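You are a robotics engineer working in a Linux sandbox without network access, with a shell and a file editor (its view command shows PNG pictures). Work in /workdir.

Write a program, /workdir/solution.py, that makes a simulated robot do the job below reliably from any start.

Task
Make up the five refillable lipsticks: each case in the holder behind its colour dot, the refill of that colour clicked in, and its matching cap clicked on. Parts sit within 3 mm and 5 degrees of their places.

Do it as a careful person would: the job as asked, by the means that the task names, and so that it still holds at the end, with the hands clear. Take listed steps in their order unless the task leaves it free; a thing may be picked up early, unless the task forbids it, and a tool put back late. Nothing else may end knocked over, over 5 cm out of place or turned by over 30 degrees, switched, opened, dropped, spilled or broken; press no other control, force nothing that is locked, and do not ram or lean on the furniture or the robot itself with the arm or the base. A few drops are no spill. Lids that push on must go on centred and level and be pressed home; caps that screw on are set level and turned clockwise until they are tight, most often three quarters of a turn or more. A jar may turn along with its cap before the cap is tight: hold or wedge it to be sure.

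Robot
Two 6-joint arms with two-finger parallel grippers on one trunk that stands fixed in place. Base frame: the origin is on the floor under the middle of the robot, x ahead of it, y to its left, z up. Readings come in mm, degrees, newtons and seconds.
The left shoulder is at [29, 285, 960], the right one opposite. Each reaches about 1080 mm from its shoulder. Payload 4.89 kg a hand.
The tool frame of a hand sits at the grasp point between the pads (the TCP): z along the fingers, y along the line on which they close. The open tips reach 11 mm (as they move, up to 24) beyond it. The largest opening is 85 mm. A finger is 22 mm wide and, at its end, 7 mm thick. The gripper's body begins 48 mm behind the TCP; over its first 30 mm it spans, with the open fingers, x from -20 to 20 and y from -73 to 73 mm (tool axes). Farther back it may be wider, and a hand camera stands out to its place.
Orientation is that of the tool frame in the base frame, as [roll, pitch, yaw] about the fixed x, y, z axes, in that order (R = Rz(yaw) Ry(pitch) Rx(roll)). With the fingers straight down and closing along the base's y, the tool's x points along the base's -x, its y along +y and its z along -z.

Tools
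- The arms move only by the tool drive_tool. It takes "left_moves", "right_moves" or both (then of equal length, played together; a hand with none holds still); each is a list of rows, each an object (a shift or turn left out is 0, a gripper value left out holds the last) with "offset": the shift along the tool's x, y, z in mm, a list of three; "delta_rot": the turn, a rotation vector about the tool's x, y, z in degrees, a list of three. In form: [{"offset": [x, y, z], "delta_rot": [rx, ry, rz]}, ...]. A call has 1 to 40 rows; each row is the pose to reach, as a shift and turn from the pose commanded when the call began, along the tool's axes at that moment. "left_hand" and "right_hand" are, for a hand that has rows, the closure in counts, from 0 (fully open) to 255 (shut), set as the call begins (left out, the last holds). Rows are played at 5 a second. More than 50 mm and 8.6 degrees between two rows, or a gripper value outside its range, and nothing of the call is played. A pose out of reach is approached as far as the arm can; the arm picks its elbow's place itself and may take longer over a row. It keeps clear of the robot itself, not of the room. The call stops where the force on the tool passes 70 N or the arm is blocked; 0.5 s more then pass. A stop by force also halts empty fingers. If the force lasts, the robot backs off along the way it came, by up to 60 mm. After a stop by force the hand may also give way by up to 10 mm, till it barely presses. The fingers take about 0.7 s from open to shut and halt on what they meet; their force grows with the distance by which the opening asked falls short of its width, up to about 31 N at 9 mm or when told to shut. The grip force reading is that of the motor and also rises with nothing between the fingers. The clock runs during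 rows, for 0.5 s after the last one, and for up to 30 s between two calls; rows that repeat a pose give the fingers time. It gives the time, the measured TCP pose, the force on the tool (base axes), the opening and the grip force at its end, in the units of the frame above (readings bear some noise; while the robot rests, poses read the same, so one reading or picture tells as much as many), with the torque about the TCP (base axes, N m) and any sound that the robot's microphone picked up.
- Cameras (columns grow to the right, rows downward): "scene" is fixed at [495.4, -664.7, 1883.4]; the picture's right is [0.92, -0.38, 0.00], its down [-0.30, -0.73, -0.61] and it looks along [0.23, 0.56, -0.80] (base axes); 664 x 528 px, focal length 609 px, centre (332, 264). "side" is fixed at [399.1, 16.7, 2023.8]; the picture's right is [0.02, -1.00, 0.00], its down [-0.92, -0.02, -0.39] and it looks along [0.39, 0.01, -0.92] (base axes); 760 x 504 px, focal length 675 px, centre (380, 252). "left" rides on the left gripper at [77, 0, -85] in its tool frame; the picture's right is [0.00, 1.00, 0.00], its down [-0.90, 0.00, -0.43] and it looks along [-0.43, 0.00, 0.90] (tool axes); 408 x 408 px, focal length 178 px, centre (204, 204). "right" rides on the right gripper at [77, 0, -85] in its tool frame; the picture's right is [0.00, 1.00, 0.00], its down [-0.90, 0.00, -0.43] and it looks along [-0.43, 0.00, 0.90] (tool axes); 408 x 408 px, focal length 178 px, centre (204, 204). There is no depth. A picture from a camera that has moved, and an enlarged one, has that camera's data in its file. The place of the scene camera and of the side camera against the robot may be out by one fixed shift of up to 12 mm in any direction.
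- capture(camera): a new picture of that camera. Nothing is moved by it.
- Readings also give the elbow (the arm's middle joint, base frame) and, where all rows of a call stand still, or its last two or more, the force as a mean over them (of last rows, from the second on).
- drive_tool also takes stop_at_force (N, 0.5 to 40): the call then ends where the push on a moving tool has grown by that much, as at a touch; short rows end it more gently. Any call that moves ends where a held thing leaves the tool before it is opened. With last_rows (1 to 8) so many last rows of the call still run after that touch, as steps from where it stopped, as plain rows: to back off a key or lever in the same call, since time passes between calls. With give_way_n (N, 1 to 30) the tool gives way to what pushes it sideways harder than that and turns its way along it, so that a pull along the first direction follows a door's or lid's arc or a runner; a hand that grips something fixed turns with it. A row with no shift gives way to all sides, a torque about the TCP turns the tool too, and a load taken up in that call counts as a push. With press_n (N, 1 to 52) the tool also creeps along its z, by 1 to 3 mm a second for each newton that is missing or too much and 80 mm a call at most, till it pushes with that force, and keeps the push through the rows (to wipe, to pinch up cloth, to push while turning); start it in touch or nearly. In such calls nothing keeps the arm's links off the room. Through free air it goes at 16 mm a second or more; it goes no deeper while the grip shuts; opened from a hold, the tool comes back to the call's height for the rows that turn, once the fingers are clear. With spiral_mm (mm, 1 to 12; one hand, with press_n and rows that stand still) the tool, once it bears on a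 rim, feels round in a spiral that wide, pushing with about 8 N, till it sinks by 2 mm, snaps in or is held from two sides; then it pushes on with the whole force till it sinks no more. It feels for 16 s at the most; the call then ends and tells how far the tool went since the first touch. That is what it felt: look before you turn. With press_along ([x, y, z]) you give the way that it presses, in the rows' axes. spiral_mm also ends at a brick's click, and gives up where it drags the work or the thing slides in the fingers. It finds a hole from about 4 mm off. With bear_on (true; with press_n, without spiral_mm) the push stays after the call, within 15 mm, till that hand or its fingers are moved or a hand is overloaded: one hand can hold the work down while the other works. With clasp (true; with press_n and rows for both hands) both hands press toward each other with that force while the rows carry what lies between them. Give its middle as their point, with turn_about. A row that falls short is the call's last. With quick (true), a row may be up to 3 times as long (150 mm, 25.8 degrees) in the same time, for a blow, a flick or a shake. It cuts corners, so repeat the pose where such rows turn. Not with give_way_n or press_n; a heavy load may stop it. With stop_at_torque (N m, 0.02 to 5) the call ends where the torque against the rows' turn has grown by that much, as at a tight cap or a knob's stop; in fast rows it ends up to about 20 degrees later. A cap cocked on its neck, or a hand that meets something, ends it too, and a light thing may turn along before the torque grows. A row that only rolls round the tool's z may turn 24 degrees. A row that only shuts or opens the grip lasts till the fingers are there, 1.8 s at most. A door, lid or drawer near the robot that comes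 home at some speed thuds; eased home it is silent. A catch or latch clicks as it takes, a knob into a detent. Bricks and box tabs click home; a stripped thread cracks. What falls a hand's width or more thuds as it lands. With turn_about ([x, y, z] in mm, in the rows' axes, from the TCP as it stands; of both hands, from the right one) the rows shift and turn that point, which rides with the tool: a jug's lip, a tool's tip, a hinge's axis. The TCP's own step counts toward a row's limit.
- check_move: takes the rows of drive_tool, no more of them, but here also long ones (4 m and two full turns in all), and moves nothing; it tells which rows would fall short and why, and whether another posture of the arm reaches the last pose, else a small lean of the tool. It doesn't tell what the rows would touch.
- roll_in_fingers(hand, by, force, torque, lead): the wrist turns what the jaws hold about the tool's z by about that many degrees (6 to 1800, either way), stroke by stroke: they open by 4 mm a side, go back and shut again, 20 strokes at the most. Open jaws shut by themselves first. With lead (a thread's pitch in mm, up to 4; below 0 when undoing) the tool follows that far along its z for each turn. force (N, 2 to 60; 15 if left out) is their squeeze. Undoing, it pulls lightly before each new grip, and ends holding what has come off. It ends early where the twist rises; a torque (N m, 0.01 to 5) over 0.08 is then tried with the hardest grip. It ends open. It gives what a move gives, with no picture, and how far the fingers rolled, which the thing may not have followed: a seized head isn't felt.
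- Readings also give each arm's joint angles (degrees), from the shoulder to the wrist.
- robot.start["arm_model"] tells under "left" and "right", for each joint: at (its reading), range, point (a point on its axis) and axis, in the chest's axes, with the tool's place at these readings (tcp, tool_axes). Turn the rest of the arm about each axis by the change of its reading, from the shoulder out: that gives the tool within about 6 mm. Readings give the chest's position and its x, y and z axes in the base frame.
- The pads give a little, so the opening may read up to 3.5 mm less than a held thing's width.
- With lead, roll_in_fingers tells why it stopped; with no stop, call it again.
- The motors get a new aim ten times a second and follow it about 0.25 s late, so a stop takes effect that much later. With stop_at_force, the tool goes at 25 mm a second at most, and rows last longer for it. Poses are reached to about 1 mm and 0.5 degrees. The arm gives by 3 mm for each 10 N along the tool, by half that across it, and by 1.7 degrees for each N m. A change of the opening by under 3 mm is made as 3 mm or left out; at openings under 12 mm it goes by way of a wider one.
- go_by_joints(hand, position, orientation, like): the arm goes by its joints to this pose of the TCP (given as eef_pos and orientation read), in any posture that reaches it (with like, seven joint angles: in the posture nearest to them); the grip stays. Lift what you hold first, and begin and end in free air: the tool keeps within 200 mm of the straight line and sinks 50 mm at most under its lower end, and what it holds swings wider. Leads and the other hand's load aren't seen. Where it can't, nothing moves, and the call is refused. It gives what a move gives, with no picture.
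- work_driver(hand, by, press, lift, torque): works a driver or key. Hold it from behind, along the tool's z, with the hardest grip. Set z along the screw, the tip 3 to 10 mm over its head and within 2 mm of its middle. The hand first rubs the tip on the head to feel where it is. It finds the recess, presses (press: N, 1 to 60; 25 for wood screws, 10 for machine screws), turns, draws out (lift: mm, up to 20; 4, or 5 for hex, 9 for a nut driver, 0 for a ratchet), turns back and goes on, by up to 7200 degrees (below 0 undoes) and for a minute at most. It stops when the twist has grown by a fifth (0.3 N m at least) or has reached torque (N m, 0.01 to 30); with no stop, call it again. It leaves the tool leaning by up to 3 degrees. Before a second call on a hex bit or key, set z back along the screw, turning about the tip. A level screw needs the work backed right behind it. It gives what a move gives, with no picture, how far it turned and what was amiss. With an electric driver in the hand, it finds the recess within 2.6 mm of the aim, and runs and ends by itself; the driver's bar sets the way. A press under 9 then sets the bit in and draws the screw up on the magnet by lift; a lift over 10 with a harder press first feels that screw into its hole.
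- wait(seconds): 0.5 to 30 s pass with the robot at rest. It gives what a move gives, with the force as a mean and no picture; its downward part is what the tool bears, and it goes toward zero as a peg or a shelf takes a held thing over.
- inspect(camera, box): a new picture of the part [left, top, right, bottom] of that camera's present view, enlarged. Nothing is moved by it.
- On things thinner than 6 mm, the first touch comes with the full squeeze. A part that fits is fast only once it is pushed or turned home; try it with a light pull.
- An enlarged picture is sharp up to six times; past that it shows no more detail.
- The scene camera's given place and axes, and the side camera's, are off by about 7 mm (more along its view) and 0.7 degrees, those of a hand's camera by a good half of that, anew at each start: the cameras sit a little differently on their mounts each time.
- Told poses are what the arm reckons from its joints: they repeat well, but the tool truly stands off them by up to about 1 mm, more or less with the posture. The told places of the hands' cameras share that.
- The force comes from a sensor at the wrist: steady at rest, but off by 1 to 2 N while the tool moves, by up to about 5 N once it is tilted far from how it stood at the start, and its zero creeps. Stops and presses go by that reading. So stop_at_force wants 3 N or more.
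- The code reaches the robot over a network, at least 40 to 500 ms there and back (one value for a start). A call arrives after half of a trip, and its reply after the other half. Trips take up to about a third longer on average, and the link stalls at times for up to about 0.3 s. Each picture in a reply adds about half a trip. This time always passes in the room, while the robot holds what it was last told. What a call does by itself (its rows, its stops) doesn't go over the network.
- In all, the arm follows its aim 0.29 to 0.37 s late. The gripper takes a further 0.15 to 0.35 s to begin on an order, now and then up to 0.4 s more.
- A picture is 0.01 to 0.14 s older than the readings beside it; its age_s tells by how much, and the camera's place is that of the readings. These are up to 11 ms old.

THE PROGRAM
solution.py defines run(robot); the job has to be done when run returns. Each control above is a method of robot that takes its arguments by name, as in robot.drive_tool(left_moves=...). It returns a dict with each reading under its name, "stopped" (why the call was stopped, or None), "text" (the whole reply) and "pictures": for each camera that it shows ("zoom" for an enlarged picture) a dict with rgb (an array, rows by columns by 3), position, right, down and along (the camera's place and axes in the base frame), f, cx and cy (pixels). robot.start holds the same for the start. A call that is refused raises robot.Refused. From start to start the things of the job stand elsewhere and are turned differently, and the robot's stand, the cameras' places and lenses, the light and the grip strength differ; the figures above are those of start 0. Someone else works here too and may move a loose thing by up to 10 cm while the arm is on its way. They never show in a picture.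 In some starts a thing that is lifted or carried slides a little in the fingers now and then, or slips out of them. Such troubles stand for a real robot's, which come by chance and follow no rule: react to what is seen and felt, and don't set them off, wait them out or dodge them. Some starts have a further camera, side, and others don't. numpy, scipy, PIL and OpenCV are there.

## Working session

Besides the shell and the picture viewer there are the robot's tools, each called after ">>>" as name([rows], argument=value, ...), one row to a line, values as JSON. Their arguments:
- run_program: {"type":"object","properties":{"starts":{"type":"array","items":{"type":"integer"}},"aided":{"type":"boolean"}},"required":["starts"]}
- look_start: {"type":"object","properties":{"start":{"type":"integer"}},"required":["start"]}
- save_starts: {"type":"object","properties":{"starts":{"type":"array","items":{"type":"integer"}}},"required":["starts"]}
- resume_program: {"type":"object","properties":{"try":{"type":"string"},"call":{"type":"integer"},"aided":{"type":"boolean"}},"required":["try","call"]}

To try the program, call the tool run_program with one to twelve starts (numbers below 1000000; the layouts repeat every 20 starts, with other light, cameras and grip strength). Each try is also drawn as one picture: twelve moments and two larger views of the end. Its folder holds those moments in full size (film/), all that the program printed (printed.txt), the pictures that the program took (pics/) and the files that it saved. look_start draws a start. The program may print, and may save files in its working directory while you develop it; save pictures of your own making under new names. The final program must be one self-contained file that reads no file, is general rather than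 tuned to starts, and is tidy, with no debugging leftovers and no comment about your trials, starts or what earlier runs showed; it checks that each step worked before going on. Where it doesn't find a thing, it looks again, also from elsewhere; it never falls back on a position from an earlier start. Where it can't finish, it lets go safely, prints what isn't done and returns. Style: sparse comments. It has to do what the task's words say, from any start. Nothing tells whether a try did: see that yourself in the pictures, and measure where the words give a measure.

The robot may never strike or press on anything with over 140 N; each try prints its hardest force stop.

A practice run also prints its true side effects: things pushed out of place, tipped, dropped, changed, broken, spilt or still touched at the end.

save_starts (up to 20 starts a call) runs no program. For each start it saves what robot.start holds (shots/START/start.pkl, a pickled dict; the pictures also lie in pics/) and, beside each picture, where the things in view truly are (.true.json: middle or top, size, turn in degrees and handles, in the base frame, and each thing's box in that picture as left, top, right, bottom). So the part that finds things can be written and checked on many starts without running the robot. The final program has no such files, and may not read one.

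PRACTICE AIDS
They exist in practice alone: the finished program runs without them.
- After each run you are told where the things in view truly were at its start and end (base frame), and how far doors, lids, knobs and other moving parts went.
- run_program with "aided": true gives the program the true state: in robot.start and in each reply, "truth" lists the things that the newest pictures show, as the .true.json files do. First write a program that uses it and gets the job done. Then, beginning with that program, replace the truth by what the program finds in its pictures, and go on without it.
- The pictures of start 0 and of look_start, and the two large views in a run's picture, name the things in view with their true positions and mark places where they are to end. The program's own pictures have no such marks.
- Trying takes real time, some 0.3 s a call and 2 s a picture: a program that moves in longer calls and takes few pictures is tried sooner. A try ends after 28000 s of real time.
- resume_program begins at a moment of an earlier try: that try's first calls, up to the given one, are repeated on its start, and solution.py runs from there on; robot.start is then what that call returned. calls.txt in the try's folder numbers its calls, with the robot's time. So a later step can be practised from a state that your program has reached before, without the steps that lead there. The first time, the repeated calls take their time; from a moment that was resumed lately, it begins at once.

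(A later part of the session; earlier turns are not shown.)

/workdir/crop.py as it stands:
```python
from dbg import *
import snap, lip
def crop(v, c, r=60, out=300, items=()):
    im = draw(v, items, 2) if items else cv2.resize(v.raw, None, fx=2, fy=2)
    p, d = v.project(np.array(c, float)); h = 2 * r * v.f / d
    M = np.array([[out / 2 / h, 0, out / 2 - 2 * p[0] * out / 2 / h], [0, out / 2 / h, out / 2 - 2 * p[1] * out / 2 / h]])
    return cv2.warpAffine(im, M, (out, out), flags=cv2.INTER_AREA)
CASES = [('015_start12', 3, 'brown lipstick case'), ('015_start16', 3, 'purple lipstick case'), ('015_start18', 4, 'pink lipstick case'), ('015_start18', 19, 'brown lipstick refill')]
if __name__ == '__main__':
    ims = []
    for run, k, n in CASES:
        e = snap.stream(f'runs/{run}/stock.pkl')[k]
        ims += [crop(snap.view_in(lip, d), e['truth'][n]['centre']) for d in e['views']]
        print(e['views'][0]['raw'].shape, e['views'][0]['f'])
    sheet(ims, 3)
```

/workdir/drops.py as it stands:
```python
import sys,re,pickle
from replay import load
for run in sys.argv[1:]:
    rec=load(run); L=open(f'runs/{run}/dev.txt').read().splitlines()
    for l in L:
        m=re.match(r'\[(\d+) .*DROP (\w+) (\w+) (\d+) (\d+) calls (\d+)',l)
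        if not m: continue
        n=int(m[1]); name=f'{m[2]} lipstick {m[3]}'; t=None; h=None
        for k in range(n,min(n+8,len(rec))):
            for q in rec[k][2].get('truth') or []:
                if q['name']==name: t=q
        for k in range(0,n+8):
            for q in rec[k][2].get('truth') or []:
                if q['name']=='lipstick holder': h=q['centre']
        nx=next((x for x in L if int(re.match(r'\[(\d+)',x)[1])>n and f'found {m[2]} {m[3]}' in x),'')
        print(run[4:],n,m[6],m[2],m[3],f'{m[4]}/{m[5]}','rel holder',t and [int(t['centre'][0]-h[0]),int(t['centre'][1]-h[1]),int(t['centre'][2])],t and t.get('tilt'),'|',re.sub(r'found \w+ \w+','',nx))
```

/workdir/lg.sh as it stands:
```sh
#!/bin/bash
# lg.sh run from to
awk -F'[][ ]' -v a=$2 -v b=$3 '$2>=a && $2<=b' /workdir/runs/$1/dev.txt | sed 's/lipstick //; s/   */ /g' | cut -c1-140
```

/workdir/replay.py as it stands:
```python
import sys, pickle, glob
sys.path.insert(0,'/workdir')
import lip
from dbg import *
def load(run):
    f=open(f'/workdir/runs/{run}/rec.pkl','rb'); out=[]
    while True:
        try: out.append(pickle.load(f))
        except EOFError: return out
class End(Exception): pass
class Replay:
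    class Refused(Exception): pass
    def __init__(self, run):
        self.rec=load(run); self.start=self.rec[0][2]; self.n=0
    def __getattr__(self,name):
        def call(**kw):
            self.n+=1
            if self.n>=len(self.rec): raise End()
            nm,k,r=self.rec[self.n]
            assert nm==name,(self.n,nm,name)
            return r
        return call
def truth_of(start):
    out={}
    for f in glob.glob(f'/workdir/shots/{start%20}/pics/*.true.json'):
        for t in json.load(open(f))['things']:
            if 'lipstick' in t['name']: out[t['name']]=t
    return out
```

```bash
cd /workdir && python3 drops.py 021_start{1,3,5,8,11,13,14,16} 2>&1 | cut -c1-170; grep -h -c DRAG runs/021_*/dev.txt; grep -h "END real" runs/021_*/dev.txt
```

```text
start1 53 56 red case 5/13 rel holder [-11, 156, 786] 0 | [60 133s]  [745.7 196.8 786.8] 0 1 0.11 0.11
start1 81 87 pink case 10/11 rel holder [6, 46, 798] 0 | [88 197s]  [763.2  86.1 798.6] 0 1 0.0 1.49
start1 147 156 red refill 1/20 rel holder [-22, -314, 801] 0 | [159 357s]  [ 735.1 -273.7  802.7] 0 1 0.0 2.14
start1 208 220 purple refill 9/11 rel holder [8, -68, 828] 0 | [221 504s]  [765.2 -28.1 829.7] 0 1 0.0 2.85
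start1 257 272 red cap 4/8 rel holder [29, 135, 794] 0 | [267 606s]  [785.5 175.3 794.9] 0 1 0.0 1.29
start1 288 306 pink cap 9/18 rel holder [22, 173, 794] 0 | [298 678s]  [779.1 213.3 795. ] 0 1 0.0 1.43
start3 82 85 orange case 12/19 rel holder [-56, 13, 786] 180 | [90 178s]  [750.  -47.9 785.2] 180 1 0.0 1.65
start3 113 119 brown case 2/20 rel holder [-47, 351, 780] 90 | [121 249s]  [758.5 290.8 779.4] 90 1 0.0 0.91
start3 214 223 pink refill 5/11 rel holder [165, -15, 768] 90 | [225 456s]  [970.  -76.  767.2] 90 1 0.0 1.55
start3 246 258 purple refill 10/11 rel holder [6, -46, 827] 0 | [257 518s]  [ 811.1 -107.3  827. ] 0 0.91 0.0 3.48
start3 317 332 orange cap 6/16 rel holder [-11, 134, 780] 90 | [329 712s]  [794.3  73.6 779.7] 90 1 0.0 0.98
start5 54 57 red case 8/19 rel holder [-17, 177, 780] 90 | [61 138s]  [840.4 117.6 778.4] 90 1 0.0 1.82
start5 177 183 pink case 21/23 rel holder [-103, 83, 778] 107 | [185 431s]  [754.6  23.6 775.9] 107 1 0.0 1.48
start5 235 244 pink refill 8/11 rel holder [12, 40, 823] 90 | [246 570s]  [869.5 -19.  820.9] 91 1 0.0 1.02
start5 295 307 purple refill 3/11 rel holder [20, -222, 819] 0 | [306 716s]  [ 876.6 -281.7  818. ] 0 1 0.0 3.44
start5 356 371 pink cap 15/18 rel holder [7, 46, 842] 0 | [367 852s]  [863.8 -13.2 839.3] 0 1 0.0 1.56
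start5 412 430 brown cap 17/22 rel holder [-124, -49, 771] 90 | [424 989s]  [ 733.3 -107.8  769.6] 90 1 0.0 0.75
start8 67 70 red case 10/13 rel holder [15, 91, 813] 0 | [74 176s]  [772.2  31.6 811.8] 0 1 0.0 0.66
start8 110 116 orange case 19/19 rel holder [2, 0, 804] 46 | [118 283s]  [757.5 -61.  803.5] 45 1 0.0 0.45
start8 181 190 red refill 20/20 rel holder [6, 92, 827] 0 | [193 459s]  [761.7  31.2 827.2] 0 0.69 0.0 1.91
start8 238 250 purple refill 1/11 rel holder [24, -263, 801] 0 | [249 591s]  [ 780.3 -324.4  800.7] 0 1 0.0 3.34
start8 299 314 pink cap 8/18 rel holder [-5, 176, 780] 90 | [311 737s]  [751.9 114.6 779.6] 90 1 0.0 1.3
start8 318 336 orange cap 8/16 rel holder [60, 105, 780] 90 | [329 781s]  [815.3  44.5 779.6] 90 1 0.0 1.49
start11 82 85 orange case 15/19 rel holder [10, -1, 804] 42 | [90 211s]  [ 767.9 -111.8  802.8] 41 1 0.0 1.25
start11 137 143 brown case 8/20 rel holder [-25, 189, 780] 90 | [144 335s]  [732.7  78.1 779.7] 90 1 0.0 1.4
start11 223 232 purple refill 9/11 rel holder [7, -46, 827] 0 | [234 548s]  [ 763.9 -157.7  826.7] 0 0.86 0.0 3.44
start11 250 262 brown refill 2/6 rel holder [-6, -139, 801] 0 | [261 610s]  [ 751.6 -250.1  800.8] 0 1 0.0 1.24
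start11 282 297 red cap 4/8 rel holder [35, 170, 780] 90 | [292 679s]  [810.2  96.7 779.4] 90 0.78 0.0 0.23
start11 300 318 pink cap 12/15 rel holder [140, -81, 771] 90 | [311 732s]  [ 898.2 -192.4  770.2] 90 1 0.0 1.54
start13 53 56 red case 4/13 rel holder [-17, 173, 780] 90 | [60 115s]  [738.9 213.5 779.8] 90 1 0.0 2.32
start13 67 73 pink case 3/15 rel holder [-30, 140, 786] 0 | [74 149s]  [725.5 180.3 786.4] 0 1 0.0 1.73
start13 206 215 purple refill 7/11 rel holder [-11, -146, 795] 50 | [219 433s]  [ 744.3 -106.2  795.5] 47 1 0.0 2.56
start13 226 238 brown refill 5/11 rel holder [14, -141, 779] 97 | [239 477s]  [ 771.5 -101.3  777.6] 90 1 0.0 0.98
start14 69 72 pink case 5/11 rel holder [-130, 156, 771] 90 | [76 156s]  [726.7  47.2 769.5] 90 1 0.0 1.43
start14 99 105 purple case 5/15 rel holder [-63, 149, 780] 90 | [106 224s]  [794.8  39.1 778.6] 90 1 0.0 2.77
start14 208 217 pink refill 3/11 rel holder [21, -136, 801] 0 | [219 469s]  [ 877.8 -246.4  800. ] 0 1 0.0 0.78
start14 240 252 orange refill 18/19 rel holder [6, 0, 827] 0 | [251 538s]  [ 862.5 -110.   826.1] 0 1 0.0 2.03
start14 310 325 orange cap 12/16 rel holder [8, 16, 866] 44 | [509 1088s]  [ 905.3 -102.8  778.6] 90 0.6 0.0 0.52
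start14 437 455 pink cap 6/21 rel holder [24, 290, 780] 90 | [450 973s]  [881.1 179.5 778.5] 90 1 0.0 1.18
start16 82 85 orange case 19/19 rel holder [10, 12, 810] 64 | [90 188s]  [865.  -49.2 808.5] 65 1 0.0 1.24
start16 109 115 purple case 3/15 rel holder [-32, 175, 786] 0 | [117 258s]  [823.9 114.  784.5] 0 1 0.0 0.87
start16 228 237 pink refill 7/11 rel holder [3, 29, 823] 90 | [239 514s]  [858.4 -31.5 821.7] 90 1 0.0 1.58
start16 274 286 orange refill 17/19 rel holder [6, 0, 827] 0 | [285 624s]  [860.7 -60.9 826.8] 0 0.84 0.0 2.11
start16 358 373 orange cap 2/16 rel holder [44, 173, 780] 90 | [370 807s]  [899.3 112.4 779.2] 90 1 0.0 1.66
start16 377 395 brown cap 16/22 rel holder [-62, -30, 794] 0 | [389 852s]  [793.3 -91.1 793.1] 0 1 0.0 0.81
0
0
0
0
0
0
0
0
[360 830s] END real 1706.26 cpu 41.88
[468 1125s] END real 2125.61 cpu 69.5
[360 825s] END real 1982.66 cpu 413.9
[555 1187s] END real 2393.12 cpu 90.45
[477 1060s] END real 2089.95 cpu 71.92
[448 1011s] END real 2099.89 cpu 272.93
[458 1066s] END real 2193.14 cpu 65.67
[457 1113s] END real 2133.93 cpu 66.84
```

View /workdir/runs/021_start13/film.png

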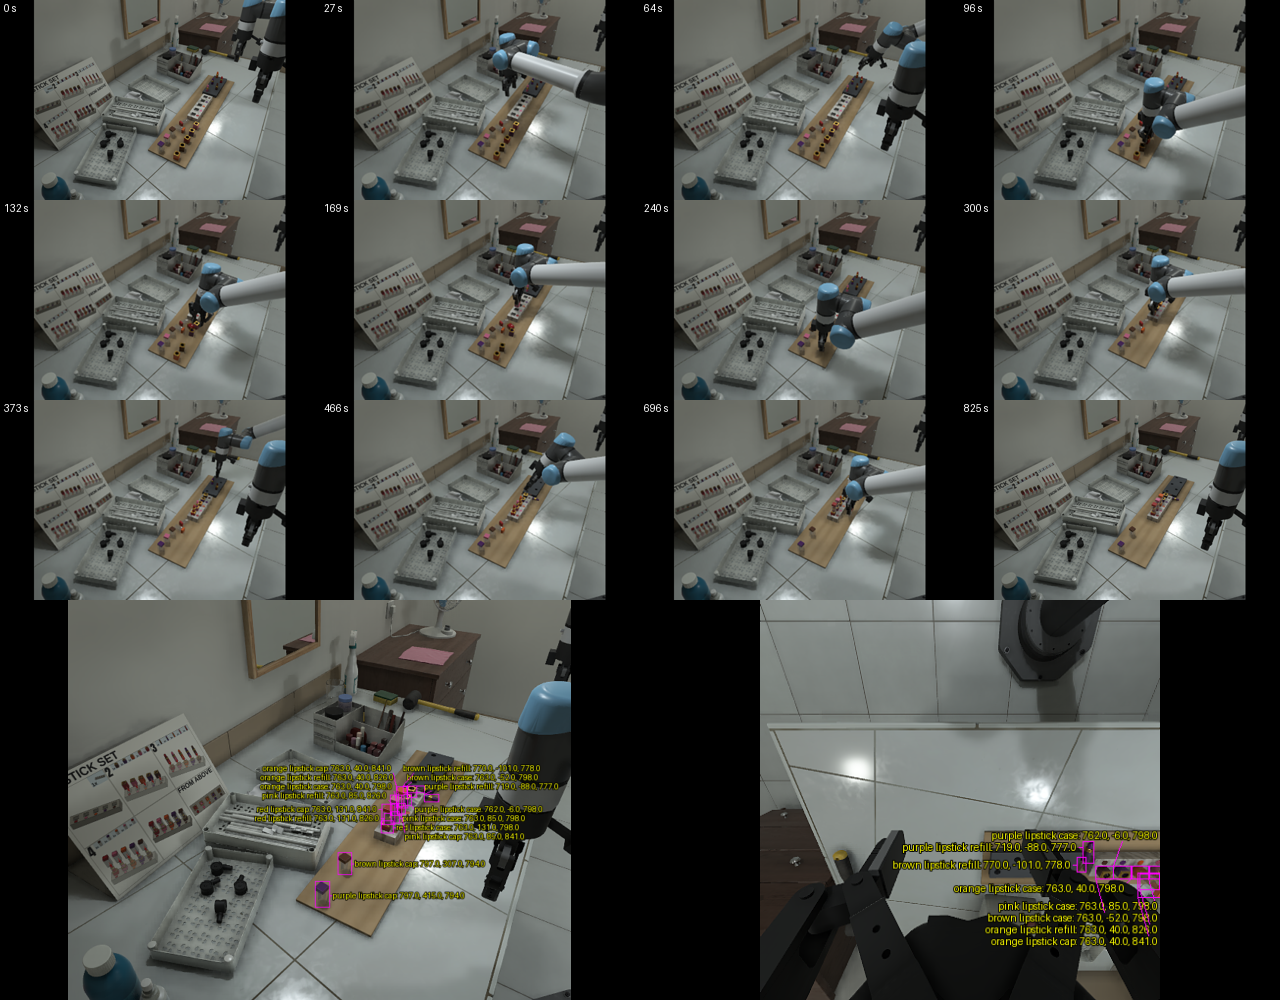

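```bash
cd /workdir && ./lg.sh 021_start13 204 275 | grep -v -E "holder \[|track|lowered|gripped|opened|touch" | head -70; cat t15.py; cat t18.py
```

```text
[206 403s] DROP purple refill 7 11 calls 215
[206 410s] drive_tool injected drop 
[206 410s] TRUE SLIP purple refill [ 38. -95. 76.] tilt 50 off 50 [745.0, -106.0, 795.0]
[206 410s] PRINT Trouble: the purple refill left the fingers
[212 419s] refind red refill 52.83 [ 0.21 -0.36 -0.04] [-0.34 -0.15 0.09]
[212 419s] refind pink refill 51.07 [ 0.83 0.25 -0.07] [-0.14 -0.13 -0.05]
[212 419s] refind orange refill 47.0 [ 1.25 -0.7 -0.26] [-0.46 -0.28 -0.04]
[212 419s] refind purple case 60.04 [0.22 0.23 0.02] [ 0.06 0.04 -0.8 ]
[212 419s] refind brown case 50.42 [0.37 0.06 0.19] [-0.32 0.32 -0.77]
[219 433s] STOCK 4 real call 228
[219 433s] leaning refill [ 744. -106. 796.] 47 44.9
[219 433s] found purple refill [ 744.3 -106.2 795.5] 47 1 0.0 2.56
[219 433s] MOVE brown refill right lean 0 0 yaw 8 8 to [762. -52. 793.] 0
[221 441s] refind brown refill 37.85 [ 0.44 -0.12 -0.08] [ 0.02 -0.02 -0.2 ]
[226 450s] DROP brown refill 5 11 calls 238
[226 456s] drive_tool injected drop 
[226 456s] TRUE MOVED purple refill [-26. 19. -18.] [719.0, -87.0, 777.0] -88.0 90
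[226 456s] TRUE SLIP brown refill [ -0.7 -49.7 95. ] tilt 97 off 97 [770.0, -101.0, 779.0]
[226 456s] PRINT Trouble: the brown refill left the fingers
[232 466s] refind red refill 51.89 [ 0.16 -0.37 -0.04] [-0.27 -0.12 0.1 ]
[232 466s] refind pink refill 51.57 [ 1.23 0.17 -0.23] [-0.17 -0.24 -0.01]
[232 466s] refind orange refill 48.44 [-0.03 -0.41 0.27] [-0.18 0.04 0. ]
[232 466s] refind purple case 62.56 [ 0.19 0.16 -0. ] [-0.07 0.24 -1.08]
[232 466s] refind brown case 49.31 [ 1.02 -0.23 -0.17] [-0.16 0.03 -1.17]
[239 477s] STOCK 5 real call 251
[239 477s] found purple refill [718.3 -86.7 777. ] 90 1 0.0 2.89
[239 477s] found brown refill [ 771.5 -101.3 777.6] 90 1 0.0 0.98
[239 477s] PRINT Trouble: no way was found to take the remaining parts
[244 515s] refind red refill 53.14 [-0.07 -0.53 0.13] [-0.32 -0.06 0.09]
[244 515s] refind pink refill 53.32 [0.69 0.09 0.02] [-0.2 -0.09 -0.01]
[244 515s] refind orange refill 47.31 [ 0.67 -0.42 0. ] [-0.21 -0.11 -0.02]
[244 515s] refind purple case 63.1 [-0.09 0.41 0.23] [ 0.26 0.47 -0.97]
[244 515s] refind brown case 49.48 [ 1.02 -0.22 -0.16] [-0.18 0.2 -1.87]
[251 527s] STOCK 6 real call 263
[251 527s] found purple refill [718.2 -86.3 777.2] 90 1 0.0 2.65
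[251 527s] found brown refill [ 771.6 -100.9 777.4] 90 1 0.0 0.92
[251 527s] PRINT Trouble: no way was found to take the remaining parts
[256 565s] refind red refill 51.33 [ 0.47 -0.15 -0.19] [-0.28 -0.25 0.07]
[256 565s] refind pink refill 53.05 [0.46 0.12 0.11] [-0.06 0. 0.02]
[256 565s] refind orange refill 47.67 [ 0.84 -0.17 -0.01] [-0.06 -0.18 -0.04]
[256 565s] refind purple case 62.0 [ 0.81 0.3 -0.25] [ 0.21 0.21 -0.54]
[256 565s] refind brown case 50.29 [ 0.98 -0.24 -0.17] [-0.21 -0.02 -1.3 ]
[256 565s] MOVE pink cap left lean 0 0 yaw 4 0 to [761. 86. 815.] 0
[258 568s] refind pink cap 65.02 [ 0.04 0.09 -0.04] [-0.06 -0.17 -0.08]
[267 590s] drive_tool snap
[267 590s] pressed 18 snap [-0.2 0.3 -1.3]
[270 594s] refind pink cap 54.54 [ 0.79 -0.46 -0.26] [-0.1 -0.4 -0.3]
[270 594s] MOVE red cap left lean 35 55 yaw 62 0 to [693. 130. 769.] 0
[272 598s] refind red cap 30.8 [ 0.1 -0.06 -0.12] [0.01 0. 0.42]
from crop import *
run,k=sys.argv[1],int(sys.argv[2]); c=list(map(float,sys.argv[3:6]))
e=snap.stream(f'runs/{run}/stock.pkl')[k]; s=snap.scene_in(lip,e['scene']); views=[snap.view_in(lip,d) for d in e['views']]
print([(str(p),middle(p.kind,p.pose).round().tolist(),round(tilt_of(p.pose))) for p in s.parts.values() if p.pose is not None and np.linalg.norm(p.pose[:3,3]-c)<90])
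print([(n,t['centre'],t.get('tilt')) for n,t in e['truth'].items() if 'centre' in t and np.linalg.norm(np.subtract(t['centre'],c))<90])
sheet([crop(v,c,70,300) for v in views],3)
"""offline plan for loose parts in a snapshot"""
from crop import *
from replay import Replay
run,k=sys.argv[1],int(sys.argv[2])
e=snap.stream(f'runs/{run}/stock.pkl')[k]; s=snap.scene_in(lip,e['scene']); views=[snap.view_in(lip,d) for d in e['views']]
class R: start=pickle.load(open(f'runs/{run}/rec.pkl','rb'))[2]
job=Job(R); job.scene=s
for arm,d in zip(job.arms,e['arms']): vars(arm).update(d)
got=[]; lip.trace=lambda *a:(got.append(a[1]),print(*a)) if a[0]=='found' else None
s.take_stock(views,e['centre'],170)
for p in s.parts.values():
    if str(p) in got and p.pose is not None:
        pl=Planner(s,job.arms,p)
        for plan in (pl.direct,pl.staged,pl.roll) if len(sys.argv)<4 else ():
            t0=time.time(); step=plan(p.pose)
            if step and plan==pl.roll: print(p,'roll',step[0].side,step[1][:3,3],step[2])
            elif step:
                arm,g,T=step; tool=p.pose@g; print(p,plan.__name__,arm.side,'span',span(p.kind,g),'lean',round(lean_of(tool)),'side',tool[2,1].round(2),pl.crowding(arm,p.pose,g),T[:3,3],round(tilt_of(T)),f'{time.time()-t0:.1f}s'); break
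            else: print(p,plan.__name__,'none',f'{time.time()-t0:.1f}s')
if len(sys.argv)>3:
    p=s.parts[sys.argv[4],sys.argv[3]]; pl=Planner(s,job.arms,p); start=p.pose; rows=[]
    for g,poor in grasps(p.kind):
        tool=start@g
        if abs(tool[2,1])<.6 and lean_of(tool)<56:
            rows.append((round(min(s.hand_clearance(backed_off(tool,z),span(p.kind,g)+7,pl.obstacles) for z in (0,20,45)),1),round(lean_of(tool)),round(yaw_of(tool@DOWN)),round(tool[2,1],2),round(tilt_of(g@DOWN)),round(poor),tool))
    for r in sorted(rows,key=lambda r:-r[0])[:14]: print(*r[:-1],[[arm.solve(backed_off(r[-1],z),s.table) is not None for z in (0,67)] for arm in job.arms])
```

```bash
cd /workdir && python3 t15.py 021_start13 6 750 -100 780; python3 t18.py 021_start13 6 purple refill; python3 t18.py 021_start13 6 brown refill;  python3 t18.py 021_start13 4 purple refill
```

```text
[('brown case', [762.0, -52.0, 798.0], 0)]
[('brown lipstick case', [763.0, -52.0, 798.0], 0), ('purple lipstick refill', [719.0, -87.0, 777.0], 90), ('brown lipstick refill', [770.0, -101.0, 779.0], 97)]
found purple refill [718.2 -86.3 777.1] 90 1 0.0 2.666767444210627
found brown refill [ 771.6 -100.9  777.4] 90 1 0.0 0.9186077938401105
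-0.6 38 -172 0.26 55 26 [[True, True], [False, False]]
-0.6 38 8 -0.26 55 26 [[True, True], [True, True]]
-1.5 45 -177 0.0 45 22 [[True, True], [False, False]]
-1.5 45 3 -0.0 45 22 [[True, True], [True, True]]
-2.2 55 -177 0.0 35 20 [[True, True], [False, False]]
-2.4 0 -177 0.0 90 35 [[True, True], [False, False]]
-2.4 0 -177 0.0 90 65 [[True, True], [False, False]]
-2.4 15 -177 0.0 105 65 [[True, True], [False, False]]
-2.4 47 -171 0.26 45 22 [[True, True], [False, False]]
-2.4 0 3 -0.0 90 35 [[True, True], [True, True]]
-2.4 0 3 -0.0 90 65 [[True, True], [True, True]]
-2.4 15 3 -0.0 105 65 [[True, True], [True, True]]
-2.4 47 9 -0.26 45 22 [[True, True], [True, True]]
-2.5 55 -177 0.0 35 10 [[True, True], [False, False]]
found purple refill [718.2 -86.3 777.1] 90 1 0.0 2.666767444210627
found brown refill [ 771.6 -100.9  777.4] 90 1 0.0 0.9186077938401105
-5.3 15 -179 0.26 90 27 [[True, True], [False, True]]
-5.3 15 1 -0.26 90 27 [[True, True], [True, True]]
-6.0 21 -177 0.26 105 27 [[True, True], [False, False]]
-6.0 21 3 -0.26 105 27 [[True, True], [True, True]]
-6.3 21 179 0.26 75 27 [[True, False], [True, True]]
-6.3 21 -1 -0.26 75 27 [[True, True], [True, True]]
-6.7 0 1 0.0 90 27 [[True, True], [True, True]]
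-6.7 0 -179 -0.0 90 27 [[True, True], [False, False]]
-7.2 15 1 0.26 90 27 [[False, False], [True, True]]
-7.2 15 -179 -0.26 90 27 [[False, False], [False, False]]
-7.3 0 1 0.0 90 9 [[True, True], [True, True]]
-7.3 15 1 0.26 90 9 [[False, False], [True, True]]
-7.3 0 -179 -0.0 90 9 [[True, True], [False, False]]
-7.3 15 -179 -0.26 90 9 [[False, False], [False, False]]
found purple refill [ 744.3 -106.2  795.5] 47 1 0.0 2.563632061231954
9.3 3 66 0.04 45 22 [[True, True], [True, True]]
9.3 3 66 0.04 45 70 [[True, True], [True, True]]
9.3 3 -114 -0.04 45 22 [[True, True], [True, True]]
9.3 3 -114 -0.04 45 70 [[True, True], [True, True]]
8.3 13 -104 0.15 55 26 [[True, True], [True, True]]
8.3 13 76 -0.15 55 26 [[True, True], [True, True]]
8.0 9 66 0.04 55 26 [[True, True], [True, True]]
8.0 9 66 0.04 55 66 [[True, True], [True, True]]
8.0 9 -114 -0.04 55 26 [[True, True], [True, True]]
8.0 9 -114 -0.04 55 66 [[True, True], [True, True]]
7.4 12 66 0.04 35 20 [[True, True], [True, True]]
7.4 12 -114 -0.04 35 20 [[True, True], [True, True]]
7.3 9 -104 0.15 45 22 [[True, True], [True, True]]
7.3 9 -104 0.15 45 70 [[True, True], [True, True]]
```

View /workdir/v/a.png

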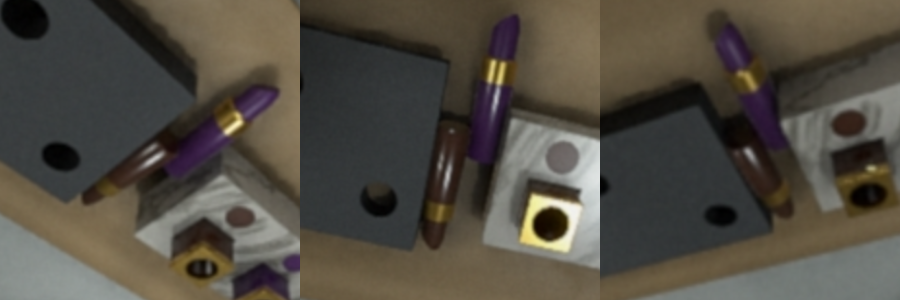

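```bash
cd /workdir && ./lg.sh 021_start3 212 260 | grep -E "STOCK|found|TRUE|PRINT|MOVE"; k=$(./lg.sh 021_start3 220 230 | grep STOCK | head -1 | awk '{print $4}'); python3 t15.py 021_start3 $k 965 -75 770; python3 t18.py 021_start3 $k pink refill
```

```text
[214 442s] TRUE SLIP pink refill [-150.3 -35.3 100.9] tilt 90 off 90 [971.0, -75.0, 768.0]
[214 442s] PRINT Trouble: the pink refill left the fingers
[225 456s] STOCK 4 real call 234
[225 456s] found pink refill [970. -76. 767.2] 90 1 0.0 1.55
[225 456s] MOVE orange refill right lean 0 0 yaw -2 -2 to [812. -61. 793.] 0
[239 485s] MOVE purple refill right lean 0 0 yaw 0 0 to [ 811. -107. 793.] 0
[246 505s] TRUE SLIP purple refill [-0.2 0.2 42.1] tilt 0 off 0 [812.0, -106.0, 827.0]
[246 505s] PRINT Trouble: the purple refill left the fingers
[257 518s] STOCK 5 real call 269
[257 518s] found purple refill [ 811.1 -107.3 827. ] 0 0.91 0.0 3.48
[257 518s] found brown cap [973.7 -85.8 770.4] 90 0.43 0.0 0.19
[257 518s] MOVE purple refill right lean 0 0 yaw 2 2 to [ 812. -107. 793.] 0
[]
[('pink lipstick refill', [971.0, -75.0, 768.0], 90)]
found pink refill [970.  -76.  767.2] 90 1 0.0 1.556966522990389
-11.0 30 -89 0.5 90 27 [[False, True], [True, True]]
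-11.0 30 91 -0.5 90 27 [[False, True], [True, True]]
-12.5 30 -89 0.5 90 18 [[False, True], [True, True]]
-12.5 30 91 -0.5 90 18 [[False, True], [True, True]]
-13.2 33 -93 0.5 75 27 [[True, True], [True, True]]
-13.2 33 87 -0.5 75 27 [[True, True], [True, True]]
-14.0 30 -89 0.5 90 9 [[False, True], [True, True]]
-14.0 30 91 -0.5 90 9 [[False, True], [True, True]]
-14.7 33 -93 0.5 75 18 [[True, True], [True, True]]
-14.7 33 87 -0.5 75 18 [[True, True], [True, True]]
-15.1 30 -89 0.5 90 65 [[False, True], [True, True]]
-15.1 30 91 -0.5 90 65 [[False, True], [True, True]]
-15.3 30 -89 0.5 90 35 [[False, True], [True, True]]
-15.3 33 -85 0.5 105 27 [[False, False], [True, True]]
```

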